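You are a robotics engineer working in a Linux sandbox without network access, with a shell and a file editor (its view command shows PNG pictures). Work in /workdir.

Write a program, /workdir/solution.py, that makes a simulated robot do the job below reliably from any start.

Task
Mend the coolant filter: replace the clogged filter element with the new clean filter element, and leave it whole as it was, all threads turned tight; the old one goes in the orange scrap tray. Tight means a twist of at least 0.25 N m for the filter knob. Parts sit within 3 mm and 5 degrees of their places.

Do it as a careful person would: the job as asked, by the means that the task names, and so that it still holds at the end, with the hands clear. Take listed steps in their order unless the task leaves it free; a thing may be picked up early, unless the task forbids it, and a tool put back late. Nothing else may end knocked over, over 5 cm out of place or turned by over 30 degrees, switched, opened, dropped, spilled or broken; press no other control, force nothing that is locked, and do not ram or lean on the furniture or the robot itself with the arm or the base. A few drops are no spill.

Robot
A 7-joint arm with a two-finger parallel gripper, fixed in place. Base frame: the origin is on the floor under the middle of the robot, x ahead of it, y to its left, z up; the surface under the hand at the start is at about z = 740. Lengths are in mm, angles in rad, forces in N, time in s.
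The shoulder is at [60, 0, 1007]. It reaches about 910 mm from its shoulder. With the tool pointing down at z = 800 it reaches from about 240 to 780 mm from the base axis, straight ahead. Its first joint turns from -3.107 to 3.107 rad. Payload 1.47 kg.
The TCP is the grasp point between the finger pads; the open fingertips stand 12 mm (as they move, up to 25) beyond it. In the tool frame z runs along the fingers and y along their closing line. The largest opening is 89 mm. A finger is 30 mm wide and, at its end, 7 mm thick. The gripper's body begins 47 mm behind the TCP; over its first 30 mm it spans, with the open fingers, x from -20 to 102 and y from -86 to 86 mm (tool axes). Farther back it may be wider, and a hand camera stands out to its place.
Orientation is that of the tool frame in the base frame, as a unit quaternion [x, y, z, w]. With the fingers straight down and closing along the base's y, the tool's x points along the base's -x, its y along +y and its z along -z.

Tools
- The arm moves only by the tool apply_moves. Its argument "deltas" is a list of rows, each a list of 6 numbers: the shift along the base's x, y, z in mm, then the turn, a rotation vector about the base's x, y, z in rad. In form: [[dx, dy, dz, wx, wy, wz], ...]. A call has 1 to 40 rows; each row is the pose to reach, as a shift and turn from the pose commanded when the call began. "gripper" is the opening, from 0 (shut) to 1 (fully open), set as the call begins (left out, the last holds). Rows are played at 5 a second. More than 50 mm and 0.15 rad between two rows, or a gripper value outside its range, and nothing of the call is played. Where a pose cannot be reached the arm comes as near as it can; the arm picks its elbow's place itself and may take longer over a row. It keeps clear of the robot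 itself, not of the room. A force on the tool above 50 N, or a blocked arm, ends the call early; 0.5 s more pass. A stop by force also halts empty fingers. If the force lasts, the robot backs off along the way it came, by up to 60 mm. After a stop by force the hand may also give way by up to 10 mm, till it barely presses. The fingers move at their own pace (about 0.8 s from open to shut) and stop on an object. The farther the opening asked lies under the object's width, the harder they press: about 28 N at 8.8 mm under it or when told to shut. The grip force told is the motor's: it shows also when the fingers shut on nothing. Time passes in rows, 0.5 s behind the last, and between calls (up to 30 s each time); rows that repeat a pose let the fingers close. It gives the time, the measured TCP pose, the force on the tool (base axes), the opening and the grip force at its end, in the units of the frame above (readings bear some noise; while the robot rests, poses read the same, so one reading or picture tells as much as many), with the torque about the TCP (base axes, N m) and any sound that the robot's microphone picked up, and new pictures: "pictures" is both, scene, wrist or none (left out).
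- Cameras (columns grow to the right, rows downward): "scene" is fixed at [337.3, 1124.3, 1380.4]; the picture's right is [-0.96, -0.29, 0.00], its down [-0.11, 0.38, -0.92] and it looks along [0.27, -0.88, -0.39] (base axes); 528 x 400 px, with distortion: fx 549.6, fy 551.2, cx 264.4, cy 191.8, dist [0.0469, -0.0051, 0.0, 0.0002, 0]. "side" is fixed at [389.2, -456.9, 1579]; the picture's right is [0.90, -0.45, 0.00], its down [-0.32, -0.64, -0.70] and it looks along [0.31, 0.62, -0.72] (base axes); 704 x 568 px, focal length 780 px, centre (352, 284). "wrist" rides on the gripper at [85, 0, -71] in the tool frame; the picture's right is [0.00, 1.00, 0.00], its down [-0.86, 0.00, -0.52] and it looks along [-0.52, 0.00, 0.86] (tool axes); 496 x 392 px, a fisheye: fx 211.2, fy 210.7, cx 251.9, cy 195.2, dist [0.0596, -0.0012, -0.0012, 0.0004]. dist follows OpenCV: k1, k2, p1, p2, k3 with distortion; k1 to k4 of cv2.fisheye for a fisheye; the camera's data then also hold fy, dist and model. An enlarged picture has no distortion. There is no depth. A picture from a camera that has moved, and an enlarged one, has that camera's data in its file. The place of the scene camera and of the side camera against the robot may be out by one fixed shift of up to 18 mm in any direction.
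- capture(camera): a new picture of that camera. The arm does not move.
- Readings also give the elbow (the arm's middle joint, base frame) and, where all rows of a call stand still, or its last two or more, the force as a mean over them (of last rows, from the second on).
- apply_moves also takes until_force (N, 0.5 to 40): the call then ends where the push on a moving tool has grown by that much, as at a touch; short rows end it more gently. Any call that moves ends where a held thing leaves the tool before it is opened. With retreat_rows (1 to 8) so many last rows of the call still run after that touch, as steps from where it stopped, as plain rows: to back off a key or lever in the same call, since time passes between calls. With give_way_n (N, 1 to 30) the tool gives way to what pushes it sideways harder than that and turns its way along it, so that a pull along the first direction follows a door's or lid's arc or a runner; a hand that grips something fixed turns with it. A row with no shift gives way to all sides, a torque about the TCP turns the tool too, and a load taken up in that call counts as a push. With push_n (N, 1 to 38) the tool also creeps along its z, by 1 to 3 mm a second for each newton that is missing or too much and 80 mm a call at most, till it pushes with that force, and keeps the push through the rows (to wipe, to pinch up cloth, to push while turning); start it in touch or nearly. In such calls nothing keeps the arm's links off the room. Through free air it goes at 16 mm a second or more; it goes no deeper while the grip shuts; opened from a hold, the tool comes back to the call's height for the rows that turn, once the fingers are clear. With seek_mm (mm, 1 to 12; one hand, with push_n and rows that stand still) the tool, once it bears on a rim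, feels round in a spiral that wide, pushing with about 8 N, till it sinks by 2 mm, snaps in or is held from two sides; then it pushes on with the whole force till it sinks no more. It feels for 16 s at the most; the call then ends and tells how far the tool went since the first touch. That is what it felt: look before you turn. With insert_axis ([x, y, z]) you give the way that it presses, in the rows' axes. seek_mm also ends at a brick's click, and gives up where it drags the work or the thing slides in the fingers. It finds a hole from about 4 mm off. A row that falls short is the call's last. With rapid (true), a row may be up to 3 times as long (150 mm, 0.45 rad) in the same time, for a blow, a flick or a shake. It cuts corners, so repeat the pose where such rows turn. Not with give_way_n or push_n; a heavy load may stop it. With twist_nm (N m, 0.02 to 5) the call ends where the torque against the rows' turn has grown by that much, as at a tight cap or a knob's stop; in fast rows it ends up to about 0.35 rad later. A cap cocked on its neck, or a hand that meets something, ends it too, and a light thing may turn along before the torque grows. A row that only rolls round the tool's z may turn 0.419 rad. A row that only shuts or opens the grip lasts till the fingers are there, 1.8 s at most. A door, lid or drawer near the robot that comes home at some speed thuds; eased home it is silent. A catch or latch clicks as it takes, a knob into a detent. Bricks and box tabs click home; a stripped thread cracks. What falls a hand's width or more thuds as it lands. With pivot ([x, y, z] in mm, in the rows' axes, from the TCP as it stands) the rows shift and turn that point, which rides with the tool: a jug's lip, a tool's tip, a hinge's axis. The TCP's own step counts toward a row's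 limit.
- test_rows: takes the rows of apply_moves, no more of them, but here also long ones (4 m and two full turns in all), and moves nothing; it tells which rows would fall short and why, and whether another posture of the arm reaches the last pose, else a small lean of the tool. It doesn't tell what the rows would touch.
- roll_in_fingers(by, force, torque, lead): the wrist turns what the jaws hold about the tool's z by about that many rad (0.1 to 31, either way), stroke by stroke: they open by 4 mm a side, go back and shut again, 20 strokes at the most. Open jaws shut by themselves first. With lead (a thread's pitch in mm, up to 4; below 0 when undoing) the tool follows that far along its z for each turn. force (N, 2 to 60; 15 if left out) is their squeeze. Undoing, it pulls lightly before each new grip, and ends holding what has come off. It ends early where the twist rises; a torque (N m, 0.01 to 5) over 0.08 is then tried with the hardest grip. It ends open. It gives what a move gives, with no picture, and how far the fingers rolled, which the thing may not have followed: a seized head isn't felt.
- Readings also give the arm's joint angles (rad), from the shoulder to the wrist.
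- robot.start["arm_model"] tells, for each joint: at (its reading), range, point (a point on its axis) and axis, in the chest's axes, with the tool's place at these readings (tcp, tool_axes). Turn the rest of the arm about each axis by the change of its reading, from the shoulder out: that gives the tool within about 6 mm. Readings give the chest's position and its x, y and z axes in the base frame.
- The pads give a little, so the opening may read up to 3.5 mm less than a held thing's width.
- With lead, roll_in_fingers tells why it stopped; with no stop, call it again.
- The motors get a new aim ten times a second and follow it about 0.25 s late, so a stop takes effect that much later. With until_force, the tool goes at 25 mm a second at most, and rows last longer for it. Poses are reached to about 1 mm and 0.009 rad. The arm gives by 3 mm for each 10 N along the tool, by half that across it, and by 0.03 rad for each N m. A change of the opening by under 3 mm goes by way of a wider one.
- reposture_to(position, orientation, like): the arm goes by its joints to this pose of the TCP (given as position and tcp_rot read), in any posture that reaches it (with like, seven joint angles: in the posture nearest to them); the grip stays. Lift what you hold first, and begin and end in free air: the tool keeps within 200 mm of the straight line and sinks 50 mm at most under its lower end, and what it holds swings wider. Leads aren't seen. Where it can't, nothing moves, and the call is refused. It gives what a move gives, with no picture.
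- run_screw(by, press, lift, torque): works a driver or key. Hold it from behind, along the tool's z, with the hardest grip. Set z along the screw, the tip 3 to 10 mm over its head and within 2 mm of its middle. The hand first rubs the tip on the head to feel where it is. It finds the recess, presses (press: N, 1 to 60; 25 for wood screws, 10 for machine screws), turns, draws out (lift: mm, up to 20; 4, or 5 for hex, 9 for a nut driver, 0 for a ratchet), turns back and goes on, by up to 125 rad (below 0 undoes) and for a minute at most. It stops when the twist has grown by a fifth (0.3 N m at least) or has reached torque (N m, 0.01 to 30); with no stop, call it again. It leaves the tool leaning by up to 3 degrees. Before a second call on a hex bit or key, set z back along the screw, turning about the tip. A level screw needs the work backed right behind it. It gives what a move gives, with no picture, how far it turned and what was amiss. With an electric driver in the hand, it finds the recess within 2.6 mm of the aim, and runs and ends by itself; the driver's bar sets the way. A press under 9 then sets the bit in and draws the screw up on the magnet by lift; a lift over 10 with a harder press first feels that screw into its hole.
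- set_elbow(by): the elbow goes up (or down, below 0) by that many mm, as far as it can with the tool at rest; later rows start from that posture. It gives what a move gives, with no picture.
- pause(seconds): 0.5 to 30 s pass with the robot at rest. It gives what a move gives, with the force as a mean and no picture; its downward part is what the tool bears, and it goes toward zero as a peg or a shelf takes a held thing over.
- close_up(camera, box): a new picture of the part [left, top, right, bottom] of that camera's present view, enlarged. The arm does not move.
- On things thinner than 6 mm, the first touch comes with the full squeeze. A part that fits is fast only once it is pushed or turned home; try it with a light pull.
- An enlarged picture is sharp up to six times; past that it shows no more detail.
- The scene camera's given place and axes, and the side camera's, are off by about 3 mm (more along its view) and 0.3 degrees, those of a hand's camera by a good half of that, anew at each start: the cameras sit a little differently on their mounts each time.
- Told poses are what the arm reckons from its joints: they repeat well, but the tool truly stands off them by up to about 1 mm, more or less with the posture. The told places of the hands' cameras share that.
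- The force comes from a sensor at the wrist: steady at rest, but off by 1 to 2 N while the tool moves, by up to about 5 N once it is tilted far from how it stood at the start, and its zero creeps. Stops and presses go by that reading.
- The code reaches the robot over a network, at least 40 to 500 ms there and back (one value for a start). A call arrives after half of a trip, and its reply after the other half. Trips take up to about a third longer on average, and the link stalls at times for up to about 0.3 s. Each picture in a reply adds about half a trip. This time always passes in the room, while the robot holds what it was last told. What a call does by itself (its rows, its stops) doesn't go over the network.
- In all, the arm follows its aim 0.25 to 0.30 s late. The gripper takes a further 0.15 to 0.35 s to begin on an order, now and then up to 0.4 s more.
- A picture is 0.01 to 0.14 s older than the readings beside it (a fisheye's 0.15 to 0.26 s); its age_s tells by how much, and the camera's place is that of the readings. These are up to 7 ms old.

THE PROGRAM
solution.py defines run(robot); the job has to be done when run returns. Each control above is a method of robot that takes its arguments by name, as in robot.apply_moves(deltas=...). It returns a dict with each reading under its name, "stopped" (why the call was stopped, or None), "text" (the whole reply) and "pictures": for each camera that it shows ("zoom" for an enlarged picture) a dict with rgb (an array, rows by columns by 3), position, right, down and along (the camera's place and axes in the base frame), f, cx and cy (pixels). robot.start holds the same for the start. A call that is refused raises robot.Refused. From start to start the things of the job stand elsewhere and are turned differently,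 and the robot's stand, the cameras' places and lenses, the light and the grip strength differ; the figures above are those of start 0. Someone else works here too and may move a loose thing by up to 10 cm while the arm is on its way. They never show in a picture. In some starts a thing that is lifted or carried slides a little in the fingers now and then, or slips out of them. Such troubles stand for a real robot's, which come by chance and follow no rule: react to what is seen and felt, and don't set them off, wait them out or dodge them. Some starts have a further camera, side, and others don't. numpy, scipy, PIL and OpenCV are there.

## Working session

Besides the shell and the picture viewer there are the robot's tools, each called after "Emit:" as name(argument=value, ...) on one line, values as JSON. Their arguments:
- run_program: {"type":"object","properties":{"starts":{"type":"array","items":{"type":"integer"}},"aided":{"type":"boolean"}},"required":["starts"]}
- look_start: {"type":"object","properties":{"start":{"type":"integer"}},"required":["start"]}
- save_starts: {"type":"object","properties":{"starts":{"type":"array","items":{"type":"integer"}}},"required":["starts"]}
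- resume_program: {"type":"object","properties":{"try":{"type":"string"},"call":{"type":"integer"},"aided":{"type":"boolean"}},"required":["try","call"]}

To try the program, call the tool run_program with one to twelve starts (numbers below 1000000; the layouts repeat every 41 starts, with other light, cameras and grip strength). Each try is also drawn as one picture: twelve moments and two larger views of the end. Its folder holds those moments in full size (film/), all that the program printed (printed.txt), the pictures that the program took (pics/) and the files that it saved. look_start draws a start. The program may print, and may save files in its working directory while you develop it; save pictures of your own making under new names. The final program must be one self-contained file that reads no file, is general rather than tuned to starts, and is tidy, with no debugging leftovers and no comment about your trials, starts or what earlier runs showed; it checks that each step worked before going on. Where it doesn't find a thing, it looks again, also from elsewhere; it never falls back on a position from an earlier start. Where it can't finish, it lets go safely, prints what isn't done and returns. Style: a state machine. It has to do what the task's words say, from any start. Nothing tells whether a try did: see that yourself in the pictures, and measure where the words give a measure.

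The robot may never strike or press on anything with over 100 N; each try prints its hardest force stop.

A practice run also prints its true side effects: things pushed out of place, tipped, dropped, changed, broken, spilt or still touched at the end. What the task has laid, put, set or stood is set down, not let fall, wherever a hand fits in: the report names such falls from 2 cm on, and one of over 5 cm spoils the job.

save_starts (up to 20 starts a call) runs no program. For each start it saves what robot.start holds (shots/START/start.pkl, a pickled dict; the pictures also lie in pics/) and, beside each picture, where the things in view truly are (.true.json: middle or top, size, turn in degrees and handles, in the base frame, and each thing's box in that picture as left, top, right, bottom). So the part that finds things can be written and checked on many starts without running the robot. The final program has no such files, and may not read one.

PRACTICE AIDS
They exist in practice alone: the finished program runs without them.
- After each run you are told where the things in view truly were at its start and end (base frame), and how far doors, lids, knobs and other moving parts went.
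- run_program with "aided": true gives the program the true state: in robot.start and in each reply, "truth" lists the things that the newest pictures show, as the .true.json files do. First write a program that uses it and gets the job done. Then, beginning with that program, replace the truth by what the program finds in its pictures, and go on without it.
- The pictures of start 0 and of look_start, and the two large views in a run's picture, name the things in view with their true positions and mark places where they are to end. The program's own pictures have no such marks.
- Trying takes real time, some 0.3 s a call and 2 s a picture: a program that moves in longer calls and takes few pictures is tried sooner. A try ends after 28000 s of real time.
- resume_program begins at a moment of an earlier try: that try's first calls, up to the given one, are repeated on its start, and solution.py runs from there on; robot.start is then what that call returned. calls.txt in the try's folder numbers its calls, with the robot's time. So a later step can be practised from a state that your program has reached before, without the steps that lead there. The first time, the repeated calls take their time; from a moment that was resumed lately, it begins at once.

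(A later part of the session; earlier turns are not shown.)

```bash
cd /workdir && cat src/e_hand.py
```

```text
# ------------------------------------------------------------------ handling

LOOKOUTS = np.array([(490, 40, 1250), (620, -170, 1160), (620, 260, 1160), (380, -200, 1200), (380, 300, 1200)], float)
STAND_OFF = 60.0                    # the tool looks at a part from this far behind its grasp
USUAL_ROLL = -np.pi / 2             # of the last joint, wherever there is room for it
TILT_RANGE = np.radians([-46, 61])  # of the tool, low over the bench
GRASP_TILTS = np.radians([0, 10, 20, 30, 40, 47, 54, -10, -20, -30, -40])
GRASP_BANKS = np.radians([0, 8, -8, 16, -16, 24, -24])


def lean_of(grip):
    """The tilt of the tool at which a part that is held like this stands upright."""
    return np.arctan2(grip.axis[0], -grip.axis[2])


def can_tilt(tilt):
    return TILT_RANGE[0] < tilt < TILT_RANGE[1]


def cheapest(choices, cost):
    """The choice of the lowest cost, or None if all costs are endless."""
    costs = [cost(choice) for choice in choices]
    return choices[np.argmin(costs)] if np.isfinite(min(costs)) else None


class Hand:
    """Finds, takes, carries and sets down parts."""

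    def __init__(self, arm, camera, bench):
        self.arm, self.camera, self.bench = arm, camera, bench
        self.held = None
        self.grip = None        # pose of the held part in the tool frame
        self.grip_seen = False  # whether the last picture bore that out

    # ---- moving

    def load(self, tool):
        return None if self.held is None else (tool @ self.grip).apply(self.held.shape.vertices)

    def notice_slip(self):
        """The part that has left the fingers, if one has."""
        if self.held is None or self.arm.width > 2 * self.held.shape.radius - 8:
            return None
        part, self.held = self.held, None
        return part

    def check_load(self):
        part = self.notice_slip()
        if part is not None:
            raise Setback(f"the {part.name} slipped out of the fingers")

    def overhead(self, tool):
        """The pose above tool at which the hand and its load pass over everything."""
        balls = hand_balls(FULL_OPENING / 2)
        rise = STUD_TIP_Z + 30 - (tool.apply(balls[:, :3])[:, 2] - balls[:, 3]).min()
        if self.held is not None:
            rise = max(rise, STUD_TIP_Z + 13 - self.load(tool)[:, 2].min())
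        return tool.shifted(Z * max(rise, 0.0))

    def move(self, target, width=None):
        self.arm.move(target, 200.0 if self.held is None else 130.0, width)
        self.check_load()

    def feel(self, target, speed, force):
        """Move until something is met twice at the same place; True if so."""
        last = None
        for _ in range(8):
            met = self.arm.feel(target, speed, force)
            self.check_load()
            if not met:
                return False
            if last is not None and np.linalg.norm(self.arm.pose.p - last) < 1.0:
                break
            last = self.arm.pose.p
        return True

    def travel(self, target, width=None):
        """Go to target, over the top of things unless it is close by."""
        arm, here = self.arm, self.arm.pose
        if level_distance(here.p, target.p) > 12 or np.linalg.norm(turn_vector(here.R @ target.R.T)) > 0.35:
            if self.overhead(here).p[2] > here.p[2] + 2:
                self.move(self.overhead(here))
            far_out = level_distance(arm.wrist(target), arm.shoulder) > 380
            if not (far_out and arm.wound_up()):
                self.move(self.overhead(target), width)
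            if far_out and arm.wound_up():
                self.unwind(target)
                self.move(self.overhead(target), width)
        self.move(target, width)

    def unwind(self, near):
        """Bring the arm into its plain posture, high over the middle of the bench."""
        place = at_height(560 * unit(at_height(near.p, 0)), STUD_TIP_Z + 190)
        roll = np.clip(self.arm.lean_and_roll(near)[1], -2.4, 2.4)
        self.arm.unwind(Pose(place, tool_axes(self.arm.azimuth(place) - roll)))
        self.check_load()

    def withdraw(self):
        """Open the empty fingers, and raise the hand gently above everything."""
        if self.arm.width < 60:
            self.arm.grip(self.arm.width + 30)
        self.feel(self.overhead(self.arm.pose), 25, 15)

    def over_stud(self, z, roll=USUAL_ROLL):
        stud = self.bench.head.p
        return Pose(at_height(stud, z), tool_axes(self.arm.azimuth(stud) - roll))

    # ---- planning

    def awkwardness(self, tool, part, width):
        """The cost of working at a pose: high with little room or a folded arm, endless where it can't be done."""
        behind = tool.shifted(-STAND_OFF * tool.axis)
        roll = self.arm.lean_and_roll(tool)[1]
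        extensions = [self.arm.extension(pose) for pose in (tool, behind, self.overhead(behind).shifted(20 * Z))]
        if abs(roll) > 2.6 or min(extensions) < 0.42 or max(extensions) > 0.99:
            return np.inf
        balls = hand_balls(width)
        centres, radii = np.vstack([tool.apply(balls[:, :3]), self.arm.wrist(tool)]), np.r_[balls[:, 3], 60]
        back = behind.p - tool.p
        way = np.array([0 * Z, 30 * Z, 0.4 * back, 0.75 * back, back, back + 30 * Z, back + 60 * Z])
        room = self.bench.clearance(centres + way[:, None], part) - radii
        body = radii > 10
        over_bench = (centres[:, 2] - radii)[body].min() - BENCH_Z
        if room.min() < -3 or room[3:].min() < 3 or room[:, body].min() < 3 or over_bench < 5:
            return np.inf
        return (0.02 * max(15 - room.min(), 0) + 0.3 * max(4 - room.min(), 0) + 0.03 * abs(roll - USUAL_ROLL)
                + max(0.55 - min(extensions), 0))

    def grasp(self, part, R, pose=None):
        """The tool pose with axes R that takes the part between the pads."""
        pose, shape = pose or part.pose, part.shape
        along = shape.height / 2 - part.grip_depth - 10
        if not shape.lobed:
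            along *= -R[:, 2] @ pose.axis
        tool = Pose(pose.p + along * pose.axis - 10 * R[:, 2], R)
        corners = [(x, side * (width / 2 + 7), finger_reach(width))
                   for x, side, width in product((-15, 15), (-1, 1), (2 * shape.radius - 4, part.opening()))]
        too_low = max(part.lowest(pose), BENCH_Z) + 2.5 - tool.apply(np.array(corners))[:, 2].min()
        upward = Z - R[2, 1] * R[:, 1]
        return tool.shifted(upward * max(too_low, 0) / upward[2])

    def grasp_cost(self, part, pose, R, any_way_up=False):
        """Low for a grasp that is easy and leaves the part near to upright in the hand."""
        tool = self.grasp(part, R, pose)
        lean, slant = lean_of(tool.inverse() @ pose), angle_between(tool.axis, -Z)
        failures = sum(np.linalg.norm(failed.p - tool.p) < 20 and np.linalg.norm(failed.R - tool.R) < 0.3
                       for failed in part.failed_grasps)
        cost = 0.7 * slant ** 2 + 0.2 * (slant > 0.01) + abs(R[2, 1]) + 0.5 * failures ** 2
        if not any_way_up:
            cost += lean ** 2 + 0.3 * (not can_tilt(lean))
        return cost + self.awkwardness(tool, part, part.opening())

    def plan_grasp(self, part, any_way_up=False):
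        """The tool axes for taking a part, or None if the hand has no room for it."""
        pose = part.pose
        if self.bench.on_stud(part):
            return self.over_stud(0).R
        if part.fallen():
            yaws, banks = heading_of(pose.axis) + np.array([0, np.pi]), GRASP_BANKS
        else:
            yaws, banks = heading_of(pose.R[:, 0]) + np.radians(range(0, 360, 36 if part.shape.lobed else 15)), [0]
        choices = [turn(bank * pose.axis) @ tool_axes(yaw, tilt)
                   for yaw, tilt, bank in product(yaws, GRASP_TILTS, banks)]
        return cheapest(choices, lambda R: self.grasp_cost(part, pose, R, any_way_up))

    def stroke(self, part, R, way):
        """The first and the last tool pose of a stroke of the shut fingertips over the top of a part."""
        top = part.pose.p + Z * part.shape.depth(-part.pose.R)
        return [Pose(top - finger_reach(0) * R[:, 2] + distance * way, R) for distance in (-4, 30)]

    def plan_stroke(self, part):
        """The tool axes and the way for rolling a part toward where it has more room, or None."""
        def cost(choice):
            room = self.bench.clearance(part.pose.apply(part.shape.vertices) + 17 * choice[1], part)
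            return (sum(self.awkwardness(tool, part, 0) for tool in self.stroke(part, *choice))
                    - min(room.min(), 15) - np.minimum(room, 30).mean())

        headings = heading_of(part.pose.axis) + np.radians((90, 270) if part.fallen() else range(0, 360, 45))
        return cheapest([(tool_axes(heading + about), turn(heading * Z) @ X)
                         for heading, about in product(headings, (0, np.pi))], cost)

    def placing(self, R, place, floor):
        """The tool pose near axes R that rests the held part on floor, squarely on an end or on its side."""
        axis = R @ self.grip.axis
        square = Z * np.sign(axis[2]) if abs(axis[2]) > 0.7 else unit(at_height(axis, 0))
        return self.held.resting(place, floor, turn(swing(axis, square)) @ R @ self.grip.R) @ self.grip.inverse()

    def plan_placing(self, places, floor, any_way_up=False):
        """The tool axes and the place for setting the held part down.

        It is stood upright if this grip allows; else it is laid so that the next grip can stand it up.
        """
        part = self.held

        def cost(choice):
            R, rank = choice
            tool = self.placing(R, places[rank], floor)
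            laid = tool @ self.grip
            total = 0.005 * rank + self.awkwardness(tool, part, part.opening())
            if any_way_up:
                return total + angle_between(tool.axis, -Z) ** 2
            if laid.axis[2] < -0.5:
                return total + 8
            if laid.axis[2] < 0.5:
                next_grasp = tool_axes(heading_of(-laid.axis), max(GRASP_TILTS))
                return total + 2 + min(self.grasp_cost(part, laid, next_grasp), 5)
            return total

        tilts = filter(can_tilt, wrap(lean_of(self.grip) + np.arange(4) * np.pi / 2))
        best = cheapest([(tool_axes(yaw, tilt), rank) for tilt, yaw, rank
                         in product(tilts, np.radians(range(0, 360, 20)), range(len(places)))], cost)
        if best is None:
            raise Setback(f"no way to set the {part.name} down")
        return best[0], places[best[1]]

    # ---- looking

    def look_out(self, eye):
        """A wide picture from high above the bench."""
        self.travel(self.camera.looking_down_from(eye), None if self.held else FULL_OPENING)
        view = self.camera.wide()
        self.bench.tray = fit_tray(view, self.load(view.tool)) or self.bench.tray
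        return view

    def sightings(self, part):
        """Go from lookout to lookout, and look closely at every blob that may be the part."""
        for eye in LOOKOUTS:
            for spot in likely_spots(self.look_out(eye), part, self.bench):
                view = self.camera.close_up(spot, 85)
                fit = recognise(view, part, spot)
                on_bench = map_value(self.bench.margin, fit.pose.p) > 0
                if convincing(fit) and fit.colour > 0.12 and on_bench and not other_element(view, part, fit.pose):
                    yield fit

    def find(self, part):
        """Search the bench for a part; a doubtful sighting counts only if there is no better one."""
        part.pose, part.foot_belief = None, 0.0
        best, pose = 0.75, None
        for fit in self.sightings(part):
            doubts = sum(level_distance(place, fit.pose.p) < 30 for place in part.false_leads)
            if certain(fit) and not doubts:
                pose = fit.pose
                break
            if merit(fit) - 0.2 * doubts > best:
                best, pose = merit(fit) - 0.2 * doubts, fit.pose
        if pose is None:
            raise Lost(f"the {part.name} is nowhere to be seen")
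        part.pose = pose

    def find_tray(self):
        for eye in LOOKOUTS:
            self.look_out(eye)
            if self.bench.tray is not None:
                return
        raise Lost("the scrap tray is nowhere to be seen")

    @staticmethod
    def right_way_round(view, part, pose):
        """The pose, turned end for end if the pictures since the part was found speak for that."""
        if part.ends_alike:
            part.foot_belief = min(part.foot_belief + foot_evidence(view, part, pose), 0.7)
            if part.foot_belief < -0.08:
                part.foot_belief *= -1
                return pose.upended()
        return pose

    def look_at(self, part):
        """Measure a part near its last known pose; False if it doesn't show there."""
        pose, shape = part.pose, part.shape
        view = self.camera.close_up(pose.p, shape.height / 2 + 35)
        fit = search(view, part, [Pose(pose.p, pose.R @ spin) for spin in shape.spins()], grid([10, 10, 6], 2), 2,
                     [5, 5, 5, 0.05, 0.05, 0.3])
        if convincing(fit):
            part.pose = self.right_way_round(view, part, fit.pose)
        return convincing(fit)

    def approach(self, part, aim):
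        """Bring the open hand behind aim and measure the part; True if it is about where it was thought to be."""
        expected = part.pose
        try:
            self.travel(aim.shifted(-STAND_OFF * aim.axis), part.opening())
        except Setback:
            part.give_up_on(aim)
            raise
        if not self.look_at(part):
            part.not_there()
            return False
        return np.linalg.norm(part.pose.p - expected.p) < 12 and angle_between(part.pose.axis, expected.axis) < 0.12

    def locate(self, part, any_way_up=False):
        """Find a part, make room for the fingers if need be, and approach it; gives the tool axes for taking it."""
        for _ in range(6):
            if part.pose is None:
                self.find(part)
            R = self.plan_grasp(part, any_way_up)
            if R is None:
                self.roll_clear(part)
            elif self.approach(part, self.grasp(part, R)):
                return R
        raise Setback(f"the hand does not get to the {part.name}")

    def look_in_hand(self):
        """Measure how the held part sits between the pads, where it may have slid and tipped."""
        part, grip = self.held, self.grip
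        view = self.camera.close_up((self.arm.pose @ grip).p, part.shape.height / 2 + 28)
        tool = view.tool
        fits = []
        for span, tips, spins in ((6, [0, -0.05, 0.05], 8), (20, np.arange(-0.9, 0.91, 0.06), 4)):
            guesses = [tool @ Pose(grip.p * [1, 0, 1], turn(tip * Y) @ grip.R @ spin)
                       for tip in tips for spin in part.shape.spins(spins)]
            offsets = grid([span, 1.5 * part.shape.lobed, span], 1.5) @ tool.R.T
            fits.append(search(view, part, guesses, offsets, 1.5, [5, 2, 5, 0.03, 0.1, 0.2], tool.R))
            if certain(fits[-1]):
                break
        best = max(fits, key=merit)
        self.grip_seen = convincing(best)
        if self.grip_seen:
            self.grip = tool.inverse() @ self.right_way_round(view, part, best.pose)

    # ---- taking and setting down

    def close_on(self, part):
        self.arm.grip(2 * part.shape.radius - 14)
        if abs(self.arm.width - 2 * part.shape.radius + 1) > 5:
            part.give_up_on(self.arm.pose)
            raise Setback(f"the fingers missed the {part.name}")
        self.held, self.grip = part, self.arm.pose.inverse() @ part.pose
        part.pose, part.failed_grasps, part.false_leads = None, [], []

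    def roll_clear(self, part):
        """Roll a part away from what it lies against, under a light push of the shut fingertips."""
        plan = self.plan_stroke(part)
        if plan is None:
            part.not_there()
            raise Setback(f"the {part.name} is out of reach")
        if not self.approach(part, self.stroke(part, *plan)[0]):
            return
        first, last = self.stroke(part, *plan)
        self.arm.grip(0)
        self.move(first.shifted(20 * Z))
        if self.feel(first.shifted(-6 * Z), 10, 3):
            self.arm.play(self.arm.path(last.at_height(self.arm.pose.p[2]), 15), push_n=4)
        self.move(self.arm.pose.shifted(STAND_OFF * Z))
        part.pose = None

    def take(self, part, any_way_up=False):
        """Locate a part, grip it, and lift it clear."""
        R = self.locate(part, any_way_up)
        aim = self.grasp(part, R)
        self.move(aim.shifted((15 - STAND_OFF) * aim.axis))
        blocked = self.feel(aim, 25, 6)
        if blocked:
            self.move(self.arm.pose.shifted(-5 * aim.axis))
        seen = self.look_at(part)
        miss = np.linalg.norm(self.grasp(part, R).p - self.arm.pose.p)
        if miss > (0.6 * part.shape.radius * seen if blocked else 6):
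            part.give_up_on(aim)
            self.move(aim.shifted(-STAND_OFF * aim.axis))
            raise Setback(f"the {part.name} is not between the fingers")
        if miss > 1 and not blocked:
            self.move(self.grasp(part, R))
        self.close_on(part)
        self.lift()

    def lift(self):
        """Raise the held part, gently for as long as it may catch on something."""
        here, top = self.arm.pose, self.overhead(self.arm.pose)
        at_filter = level_distance((here @ self.grip).p, self.bench.head.p) < 50
        if self.feel(top if at_filter else here.shifted(10 * Z), 25, 18):
            name = self.held.name
            self.let_go()
            raise Setback(f"the {name} is caught")
        if not at_filter:
            self.move(top)
        self.look_in_hand()

    def release(self):
        """Open the fingers, draw back, and see how the part stands."""
        part, self.held = self.held, None
        part.pose = self.arm.pose @ self.grip
        self.arm.grip(part.opening())
        self.arm.move(self.arm.pose.shifted(-STAND_OFF * self.arm.pose.axis), 80.0)
        if not self.look_at(part):
            part.pose = None

    def let_go(self):
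        """Rest the held part on whatever is under it, and release it."""
        self.feel(self.arm.pose.at_height(BENCH_Z), 20, 6)
        self.release()

    def lower(self, R, place, floor):
        """Lower the held part from above place until it bears on floor, and let go."""
        self.move(self.placing(R, place, floor).shifted(40 * Z))
        self.look_in_hand()
        down = self.placing(R, place, floor)
        met = self.feel(down.shifted(5 * Z), 25, 5) or self.feel(down.shifted(-12 * Z), 8, 3)
        if not met or self.arm.pose.p[2] > down.p[2] + 3:
            self.look_in_hand()
            if not met or self.grip_seen and self.held.lowest(self.arm.pose @ self.grip) > floor + 4.5:
                raise Setback(f"the {self.held.name} did not come to rest where it should")
        self.release()

    def set_aside(self):
        """Set the held part down on a free place of the bench."""
        near = 600 * unit(at_height(self.arm.pose.p, 0))
        for _ in range(4):
            R, place = self.plan_placing(self.bench.free_places(self.held, near), BENCH_Z)
            self.bench.taken.append(place)
            self.travel(self.overhead(self.placing(R, place, BENCH_Z)))
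            view = self.camera.wide()
            colours, shown = from_above(view, BENCH_Z, self.load(view.tool))
            patch = shown & (level_distance(map_points(0), place) < self.held.shape.radius + 20)
            bare = (np.abs(colours[0]) < 0.3) & (colours[1] > -1.1)
            if (patch & ~bare).sum() * CELL ** 2 < 400:
                self.lower(R, place, BENCH_Z)
                self.bench.taken.pop()
                return
            self.look_in_hand()
        raise Setback("no free place on the bench")

    def set_in_tray(self):
        for _ in range(5):
            if self.bench.tray is None:
                self.find_tray()
            R, place = self.plan_placing([self.bench.tray.p], TRAY_FLOOR_Z, any_way_up=True)
            down = self.placing(R, place, TRAY_FLOOR_Z)
            for stop in (self.overhead(down), down.shifted(45 * Z)):
                self.travel(stop)
                view = self.camera.wide()
                glimpse = fit_tray(view, self.load(view.tool), least=0.12)
                if glimpse is None or level_distance(glimpse.p, place) > 14:
                    self.bench.tray = None
                    break
            else:
                return self.lower(R, place, TRAY_FLOOR_Z)
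        raise Setback("the scrap tray is not where it seemed to be")

    def holds_squarely(self):
        """Whether the held part sits well enough in the fingers to go on the stud."""
        top = self.grip.p + self.grip.axis * self.held.shape.height / 2
        sunk = top[2] + self.held.grip_depth
        return self.grip_seen and angle_between(self.grip.axis, -Z) < 0.21 and abs(top[0]) < 8 and -6 < sunk < 12

    def on_axis(self, foot_z, roll=USUAL_ROLL):
        """The tool pose that holds the part upright on the stud's axis."""
        return self.placing(self.over_stud(0, roll).R, self.bench.head.p, foot_z)

    def thread_on(self, narrows, roll=USUAL_ROLL):
        """Lower the held part over the stud, slowly at the heights of its foot where the way narrows.

        The last of these is where it has to come to bear.
        """
        self.travel(self.overhead(self.on_axis(STUD_TIP_Z + 13, roll)))
        self.look_in_hand()
        if not self.holds_squarely():
            raise Setback(f"the {self.held.name} has shifted in the fingers")
        self.move(self.on_axis(STUD_TIP_Z + 7, roll))
        nudges = [0 * Z, 0 * Z] + [1.2 * turn(k * np.pi / 3 * Z) @ X for k in (0, 3, 1, 4, 2, 5)]
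        for attempt, nudge in enumerate(nudges):
            if attempt:
                self.feel(self.arm.pose.shifted(4 * Z), 15, 18)
                self.feel(self.on_axis(self.foot_height(), roll).shifted(nudge), 10, 12)
            stages = [(z + above, speed) for z in narrows for above, speed in ((4, 25), (-4, 8))]
            stages[-1] = (narrows[-1] - 8, 6)
            met = any(self.feel(self.on_axis(z, roll).shifted(nudge), speed, 5)
                      for z, speed in stages if z < self.foot_height() - 1)
            self.look_in_hand()
            if met and self.foot_height() < narrows[-1] + 1.3 + 0.3 * attempt:
                return
        raise Setback(f"the {self.held.name} does not go down over the stud")

    def foot_height(self):
        return self.held.foot(self.arm.pose @ self.grip)[2]

    # ---- turning

    def turned(self, angle, rows):
        """Poses that turn the held part clockwise about the upright through its foot."""
        foot = self.held.foot(self.arm.pose @ self.grip)
        return [Pose(foot, turn(-Z * angle * (k + 1) / rows)) @ self.arm.pose.shifted(-foot) for k in range(rows)]

    def tug(self):
        """Pull lightly at the held part; True if it stays where it is."""
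        height = self.arm.measured.p[2]
        resisted = self.arm.feel(self.arm.pose.shifted(16 * Z), 6, 12)
        self.check_load()
        return resisted and self.arm.measured.p[2] < height + 3
```

```bash
cd /workdir && cat lg.py dev.py h_wall.py && cat runs/022_start94/printed.txt | head -60; ls runs/022_start94
```

```text
# lg.py run from to [f]: compact log between calls (f: fits only)
import sys,re
a,b=int(sys.argv[2]),int(sys.argv[3]); c=0
for l in open(f'/workdir/runs/{sys.argv[1]}/log.txt'):
    m=re.search(r'^(?:   |  FIT )\[(\d+)\]',l)
    if m: c=int(m.group(1))
    if a<=c<=b and not (len(sys.argv)>4 and l.startswith('   [')):
        l=re.sub(r' t=[\d.]+| M=\[.*?\]| q=\[.*?\]| el=\[.*?\]| g=[\d.]+| [\d.]+s$|np.float64|; the commanded.*|\'| element','',l.rstrip())
        l=re.sub(r'(p|intool|err)=\[(.*?)\]',lambda m:m.group(1)+'='+','.join('%.0f'%float(x) for x in m.group(2).replace(',',' ').split()),l)
        print(re.sub(r' +',' ',l).replace('until_force','uf').replace('gripper','g').replace('stopped in row','')[:200])


# ===== development log (not part of the final program)
import pickle as _pk, time as _tm, traceback as _tb
np.set_printoptions(precision=2, suppress=True, linewidth=220)
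_NAMES={'filter':'filter bowl','knob':'filter knob','bowl':'filter bowl','clogged element':'clogged filter element','clean element':'clean filter element'}
import builtins as _bi
def print(*a):
    t=' '.join(map(str,a))
    with open('log.txt','a') as f: f.write(t+'\n')
    if t.startswith(('Could','Done','Not','Trace','END','HOOK')): _bi.print(t[:600])
class _Spy:
    def __init__(s,r): s.r=r; s.start=r.start; s.Refused=r.Refused; s.n=0; s.truth={}; s.t=0
    def __getattr__(s,name):
        def f(**k):
            r=getattr(s.r,name)(**k); s.n+=1
            for t in r.get('truth',[]): s.truth[t['name']]=t
            if 'position' in r:
                s.t=r['time']
                o={a:(round(b,2) if isinstance(b,float) else b) for a,b in k.items() if a!='deltas'}
                known=('time','position','tcp_rot','force','mean force','moment','width','grasp_force','joint angles','elbow','joints allow','chest')
                extra=[l for l in r['text'].split('\n') if not l.startswith(known)]
                extra=[e.replace("the force on the tool changed by as much as was asked; the commanded pose now lies on the row's line, as far along as the tool got",'TOUCH') for e in extra]
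                print(f"   [{s.n}] t={r['time']} {name if name!='apply_moves' else len(k['deltas'])} {o or ''} p={r['position']} F={r['force']} M={r['moment']} w={r['width']} g={r['grasp_force']} q={np.round(r['joint angles'],1).tolist()} el={np.round(r['elbow']).tolist()} q7={r['joint angles'][6]}",*extra)
            return r
        return f
_LOG=[]
def _install(spy):
    g=globals(); s0=search; t0=fit_tray
    def s1(view,part,guesses,offsets,*a,**k):
        c=_tm.process_time(); fit=s0(view,part,guesses,offsets,*a,**k); t=spy.truth.get(_NAMES[part.name])
        gp=view.tool.inverse()@fit.pose
        print(f"  FIT [{spy.n}] {part.name} n={len(guesses)} p={fit.pose.p} ax={fit.pose.axis} tilt={np.degrees(angle_between(fit.pose.axis,Z)):.1f} sup={fit.support:.2f} col={fit.colour:.2f} intool={gp.p} lean={np.degrees(lean_of(gp)):.1f}",
              f"err={fit.pose.p-t['centre']} ttilt={t['tilt']}" if t else '', f"{_tm.process_time()-c:.1f}s")
        _LOG.append(dict(call=spy.n,part=part.name,p=fit.pose.p,R=fit.pose.R,sup=fit.support,col=fit.colour,truth=t,view=view._id,guess=(guesses[0].p,guesses[0].R)))
        return fit
    def t1(view,load=None,**k):
        p=t0(view,load,**k); t=spy.truth.get('orange scrap tray')
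        print('  TRAY',p and (p.p,round(np.degrees(heading_of(p.R[:,0])))),t and (t['top'],t['yaw'])); return p
    g['search']=s1; g['fit_tray']=t1
    v0=HandCamera.view
    def v1(self,picture,tool=None):
        v=v0(self,picture,tool)
        if tool is None:
            v._id=len(_VIEWS); P=lambda x:(x.p,x.R)
            _VIEWS.append(dict(call=spy.n,pic={k:b for k,b in picture.items() if k!='rgb'},camera=P(v.camera),tool=P(v.tool),aim=P(self.arm.pose),measured=P(self.arm.measured),mount=P(self.mount),merr=self.mount_error.copy(),width=v.width,bench=self.bench_colour,truth=dict(spy.truth),sum=int(np.asarray(picture['rgb']).sum())))
        return v
    HandCamera.view=v1
    for st in State:
        if st is State.DONE: continue
        def mk(f,st):
            def w(self):
                print(f'== {st.name} t={spy.t} call={spy.n}')
                try: r=f(self)
                except Setback: raise
                except Exception: print(_tb.format_exc()); raise
                if st is State.MEASURE: print('  HEAD',self.bench.head.p,np.degrees(heading_of(self.bench.head.R[:,0])),'mount',self.camera.mount_error)
                return r
            return w
        setattr(Job,st.name.lower(),mk(getattr(Job,st.name.lower()),st))
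_VIEWS=[]
def _hook(job,spy): pass
def run(robot):
    spy=_Spy(robot); _install(spy)
    try:
        job=Job(spy); _hook(job,spy); job.run()
    except Exception: print(_tb.format_exc())
    finally: _pk.dump((_VIEWS,_LOG),open('log.pkl','wb'))
    print('END',job.step.name,{k.name:v for k,v in job.setbacks.items()})

def _hook(job,spy):
    """lay parts against the tray / head by dropping them close beside these"""
    rng=np.random.default_rng()
    hand,arm=job.hand,job.arm; m0=hand.move
    todo={State.SCRAP_ELEMENT,(State.REMOVE_BOWL,State.FIT_ELEMENT,State.FIT_BOWL)[rng.integers(3)]}
    def move(target,width=None):
        if hand.held is not None and job.step in todo and level_distance(target.p,arm.pose.p)>60:
            todo.discard(job.step); part=hand.held; T=job.bench.tray; best=None
            for k in range(400):
                a=rng.integers(4); n=T.R@turn(a*np.pi/2*Z)@X; t=np.cross(Z,n)*rng.choice([-1,1])
                c=T.p+n*(TRAY_SIZE[a%2]/2+part.shape.radius+6)+t*rng.uniform(-10,60)
                R=tool_axes(heading_of(t)+rng.uniform(-.15,.15),0.95)
                tool=part.resting(c,BENCH_Z+6,R@hand.grip.R)@hand.grip.inverse()
                pts=c+np.linspace(-120,30,8)[:,None]*t+25*Z; job.bench.tray=None; room=job.bench.clearance(pts,part).min(); job.bench.tray=T
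                if np.isfinite(hand.awkwardness(tool,part,2*part.shape.radius+6)) and room>part.shape.radius+3: best=tool; break
            if best is None: print('HOOK no place'); return m0(target,width)
            hand.travel(best); w=arm.width; arm.grip(w+8); spy.pause(seconds=1); arm.move(best.shifted(100*Z)); arm.grip(w-14)
            print('HOOK laid',part.name,'at',c)
            hand.check_load()
        m0(target,width)
    hand.move=move
HOOK laid bowl at [564.15 283.41 744.  ]
Could not lift off the bowl: the bowl slipped out of the fingers
HOOK laid clogged element at [682.72 281.65 744.  ]
Could not put the clogged element in the scrap tray: the clogged element slipped out of the fingers
Could not put the clogged element in the scrap tray: the clogged element is not in the tray
Could not put the bowl back: the arm fell short of a pose
Could not put the bowl back: the arm fell short of a pose
Could not put the bowl back: the arm fell short of a pose
Could not put the bowl back: the arm fell short of a pose
Could not put the bowl back: the arm fell short of a pose
Could not look the work over: the clogged element is nowhere to be seen
Could not look the work over: the clogged element is no longer in the tray
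Could not put the clogged element in the scrap tray: the clogged element is out of reach
Could not put the clogged element in the scrap tray: the clogged element is nowhere to be seen
Could not put the clogged element in the scrap tray: the clogged element is nowhere to be seen
Not done: put the clogged element in the scrap tray; fit the clean element; put the bowl back; start the knob on its thread; screw the knob down; make sure that the knob is tight; look the work over
END SCRAP_ELEMENT {'REMOVE_BOWL': 1, 'SCRAP_ELEMENT': 6, 'FIT_BOWL': 5, 'INSPECT': 1}
calls.txt
film
film.png
log.pkl
log.txt
pics
printed.txt
solution.py
```

```bash
cd /workdir && grep -n -E "^==|Could|HOOK|TRAY" runs/022_start94/log.txt | cut -c1-170 | head -80; cat runs/022_start99/printed.txt; grep -n -E "^==|Could|HOOK|TRAY" runs/022_start99/log.txt | cut -c1-170 | head -50
```

```text
1:== SURVEY t=0 call=0
5:  TRAY (array([628., 196., 744.]), 60) ([626.0, 197.0, 744.0], -122.0)
7:  TRAY (array([628., 196., 744.]), 60) ([626.0, 197.0, 744.0], -122.0)
10:  TRAY (array([628., 196., 744.]), 60) ([626.0, 197.0, 744.0], -122.0)
12:== MEASURE t=15.3 call=10
29:== REMOVE_KNOB t=49.8 call=25
62:== REMOVE_BOWL t=271.1 call=58
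79:HOOK laid bowl at [564.15 283.41 744.  ]
80:Could not lift off the bowl: the bowl slipped out of the fingers
81:== RECOVER t=308.2 call=74
85:== REMOVE_BOWL t=313.7 call=77
88:  TRAY (array([632., 196., 744.]), 60) ([629.0, 194.0, 744.0], -121.0)
103:  TRAY (array([628., 196., 744.]), 55) ([629.0, 194.0, 744.0], -121.0)
120:  TRAY (array([632., 192., 744.]), 60) ([629.0, 194.0, 744.0], -121.0)
122:== SCRAP_ELEMENT t=373.0 call=101
139:HOOK laid clogged element at [682.72 281.65 744.  ]
140:Could not put the clogged element in the scrap tray: the clogged element slipped out of the fingers
141:== RECOVER t=413.0 call=117
145:== SCRAP_ELEMENT t=419.2 call=120
148:  TRAY (array([628., 192., 744.]), 60) ([627.0, 190.0, 744.0], -121.0)
164:  TRAY (array([628., 192., 744.]), 60) ([627.0, 190.0, 744.0], -121.0)
179:  TRAY (array([628., 192., 744.]), 60) ([627.0, 190.0, 744.0], -121.0)
195:  TRAY (array([628., 188., 744.]), 60) ([627.0, 190.0, 744.0], -121.0)
197:  TRAY (array([636., 184., 744.]), 45) ([627.0, 190.0, 744.0], -121.0)
206:Could not put the clogged element in the scrap tray: the clogged element is not in the tray
207:== RECOVER t=538.3 call=174
211:== SCRAP_ELEMENT t=547.7 call=177
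214:  TRAY (array([628., 188., 744.]), 60) ([627.0, 190.0, 744.0], -121.0)
228:  TRAY (array([628., 192., 744.]), 60) ([627.0, 190.0, 744.0], -121.0)
230:  TRAY (array([628., 192., 744.]), 60) ([627.0, 190.0, 744.0], -121.0)
239:== FIT_ELEMENT t=603.2 call=204
267:== FIT_BOWL t=655.0 call=231
302:  TRAY (array([604., 324., 744.]), 0) ([590.0, 269.0, 815.0], 130.0)
316:  TRAY (array([596., 420., 744.]), 85) ([590.0, 269.0, 815.0], 130.0)
331:  TRAY None ([590.0, 269.0, 815.0], 130.0)
346:  TRAY (array([636., 384., 744.]), 60) ([590.0, 269.0, 815.0], 130.0)
361:  TRAY None ([590.0, 269.0, 815.0], 130.0)
377:Could not put the bowl back: the arm fell short of a pose
378:== RECOVER t=863.1 call=313
381:== FIT_BOWL t=869.0 call=315
389:Could not put the bowl back: the arm fell short of a pose
390:== RECOVER t=880.8 call=322
393:== FIT_BOWL t=886.5 call=324
395:Could not put the bowl back: the arm fell short of a pose
396:== RECOVER t=888.2 call=325
399:== FIT_BOWL t=891.0 call=327
402:  TRAY (array([596., 324., 744.]), 5) ([585.0, 271.0, 815.0], 149.0)
416:  TRAY (array([592., 428., 744.]), 85) ([585.0, 271.0, 815.0], 149.0)
431:  TRAY None ([585.0, 271.0, 815.0], 149.0)
446:  TRAY (array([620., 388., 744.]), 70) ([585.0, 271.0, 815.0], 149.0)
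461:  TRAY None ([585.0, 271.0, 815.0], 149.0)
475:Could not put the bowl back: the arm fell short of a pose
476:== RECOVER t=1022.8 call=374
479:== FIT_BOWL t=1028.2 call=376
481:Could not put the bowl back: the arm fell short of a pose
482:== RECOVER t=1032.7 call=377
485:== FIT_BOWL t=1035.5 call=379
487:  TRAY (array([592., 328., 744.]), 5) ([580.0, 272.0, 815.0], 165.0)
501:  TRAY (array([584., 432., 744.]), 85) ([580.0, 272.0, 815.0], 165.0)
516:  TRAY None ([580.0, 272.0, 815.0], 165.0)
531:  TRAY (array([612., 384., 744.]), 70) ([580.0, 272.0, 815.0], 165.0)
546:  TRAY None ([580.0, 272.0, 815.0], 165.0)
586:== START_KNOB t=1207.9 call=451
613:== SCREW_KNOB t=1263.0 call=477
634:== TRY_KNOB t=1418.5 call=497
654:== INSPECT t=1448.9 call=516
657:  TRAY (array([612., 328., 744.]), 5) ([601.0, 273.0, 815.0], -157.0)
672:  TRAY (array([604., 424., 744.]), 85) ([601.0, 273.0, 815.0], -157.0)
687:  TRAY None ([601.0, 273.0, 815.0], -157.0)
702:  TRAY (array([636., 388., 744.]), 60) ([601.0, 273.0, 815.0], -157.0)
717:  TRAY None ([601.0, 273.0, 815.0], -157.0)
730:Could not look the work over: the clogged element is nowhere to be seen
731:== RECOVER t=1561.2 call=561
734:== INSPECT t=1585.5 call=563
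737:  TRAY (array([612., 328., 744.]), 5) ([601.0, 273.0, 815.0], -157.0)
752:  TRAY (array([608., 428., 744.]), 85) ([601.0, 273.0, 815.0], -157.0)
767:  TRAY None ([601.0, 273.0, 815.0], -157.0)
782:  TRAY (array([636., 388., 744.]), 60) ([601.0, 273.0, 815.0], -157.0)
797:  TRAY None ([601.0, 273.0, 815.0], -157.0)
810:Could not look the work over: the clogged element is no longer in the tray
HOOK laid clogged element at [706.56 391.   744.  ]
Could not put the clogged element in the scrap tray: the clogged element slipped out of the fingers
Could not put the clogged element in the scrap tray: the clogged element is out of reach
Could not put the clogged element in the scrap tray: the clogged element is out of reach
HOOK laid clean element at [677.14 185.   744.  ]
Could not fit the clean element: the clean element slipped out of the fingers
Could not look the work over: the clogged element is no longer in the tray
Could not put the clogged element in the scrap tray: the clogged element is out of reach
Could not put the clogged element in the scrap tray: the clogged element is out of reach
Could not put the clogged element in the scrap tray: the clogged element is nowhere to be seen
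Could not put the clogged element in the scrap tray: the clogged element is nowhere to be seen
Could not put the clogged element in the scrap tray: the clogged element is nowhere to be seen
Not done: put the clogged element in the scrap tray; fit the clean element; put the bowl back; start the knob on its thread; screw the knob down; make sure that the knob is tight; look the work over
END SCRAP_ELEMENT {'SCRAP_ELEMENT': 9, 'FIT_ELEMENT': 1}
1:== SURVEY t=0 call=0
5:  TRAY (array([668., 288., 744.]), 90) ([666.0, 289.0, 744.0], -91.0)
7:  TRAY (array([668., 288., 744.]), 90) ([666.0, 289.0, 744.0], -91.0)
10:  TRAY (array([668., 288., 744.]), 90) ([666.0, 289.0, 744.0], -91.0)
12:== MEASURE t=13.8 call=10
29:== REMOVE_KNOB t=43.3 call=25
62:== REMOVE_BOWL t=254.5 call=58
83:== SCRAP_ELEMENT t=290.6 call=79
100:HOOK laid clogged element at [706.56 391.   744.  ]
101:Could not put the clogged element in the scrap tray: the clogged element slipped out of the fingers
102:== RECOVER t=322.4 call=95
106:== SCRAP_ELEMENT t=327.6 call=98
109:  TRAY (array([664., 288., 744.]), 90) ([665.0, 284.0, 744.0], -92.0)
111:Could not put the clogged element in the scrap tray: the clogged element is out of reach
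112:== RECOVER t=332.5 call=102
115:== SCRAP_ELEMENT t=337.3 call=104
117:  TRAY (array([664., 288., 744.]), 90) ([665.0, 284.0, 744.0], -92.0)
130:  TRAY (array([664., 284., 744.]), 90) ([665.0, 284.0, 744.0], -92.0)
146:  TRAY (array([668., 284., 744.]), 90) ([665.0, 284.0, 744.0], -92.0)
158:  TRAY (array([664., 284., 744.]), 90) ([665.0, 284.0, 744.0], -92.0)
172:  TRAY (array([668., 288., 744.]), 90) ([665.0, 284.0, 744.0], -92.0)
183:Could not put the clogged element in the scrap tray: the clogged element is out of reach
184:== RECOVER t=422.6 call=150
187:== SCRAP_ELEMENT t=437.2 call=152
190:  TRAY (array([664., 288., 744.]), 90) ([665.0, 284.0, 744.0], -92.0)
204:  TRAY (array([664., 288., 744.]), 90) ([665.0, 284.0, 744.0], -92.0)
226:  TRAY (array([664., 284., 744.]), 85) ([665.0, 284.0, 744.0], -92.0)
228:  TRAY (array([664., 284., 744.]), 90) ([665.0, 284.0, 744.0], -92.0)
237:== FIT_ELEMENT t=512.5 call=192
245:  TRAY (array([664., 288., 744.]), 90) ([665.0, 284.0, 744.0], -92.0)
275:HOOK laid clean element at [677.14 185.   744.  ]
276:Could not fit the clean element: the clean element slipped out of the fingers
277:== RECOVER t=579.0 call=225
281:== FIT_ELEMENT t=584.2 call=228
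284:  TRAY (array([664., 292., 744.]), 90) ([664.0, 289.0, 744.0], -92.0)
300:  TRAY (array([664., 292., 744.]), 90) ([664.0, 289.0, 744.0], -92.0)
375:== FIT_BOWL t=753.0 call=323
383:  TRAY (array([664., 292., 744.]), 90) ([664.0, 290.0, 744.0], -92.0)
410:== START_KNOB t=812.0 call=357
437:== SCREW_KNOB t=859.5 call=383
458:== TRY_KNOB t=1012.6 call=403
479:== INSPECT t=1039.3 call=423
482:  TRAY (array([664., 292., 744.]), 90) ([664.0, 290.0, 744.0], -92.0)
484:Could not look the work over: the clogged element is no longer in the tray
485:== RECOVER t=1044.7 call=427
488:== SCRAP_ELEMENT t=1049.4 call=429
489:Could not put the clogged element in the scrap tray: the clogged element is out of reach
490:== RECOVER t=1049.4 call=429
493:== SCRAP_ELEMENT t=1051.9 call=431
495:  TRAY (array([664., 292., 744.]), 90) ([664.0, 290.0, 744.0], -92.0)
```

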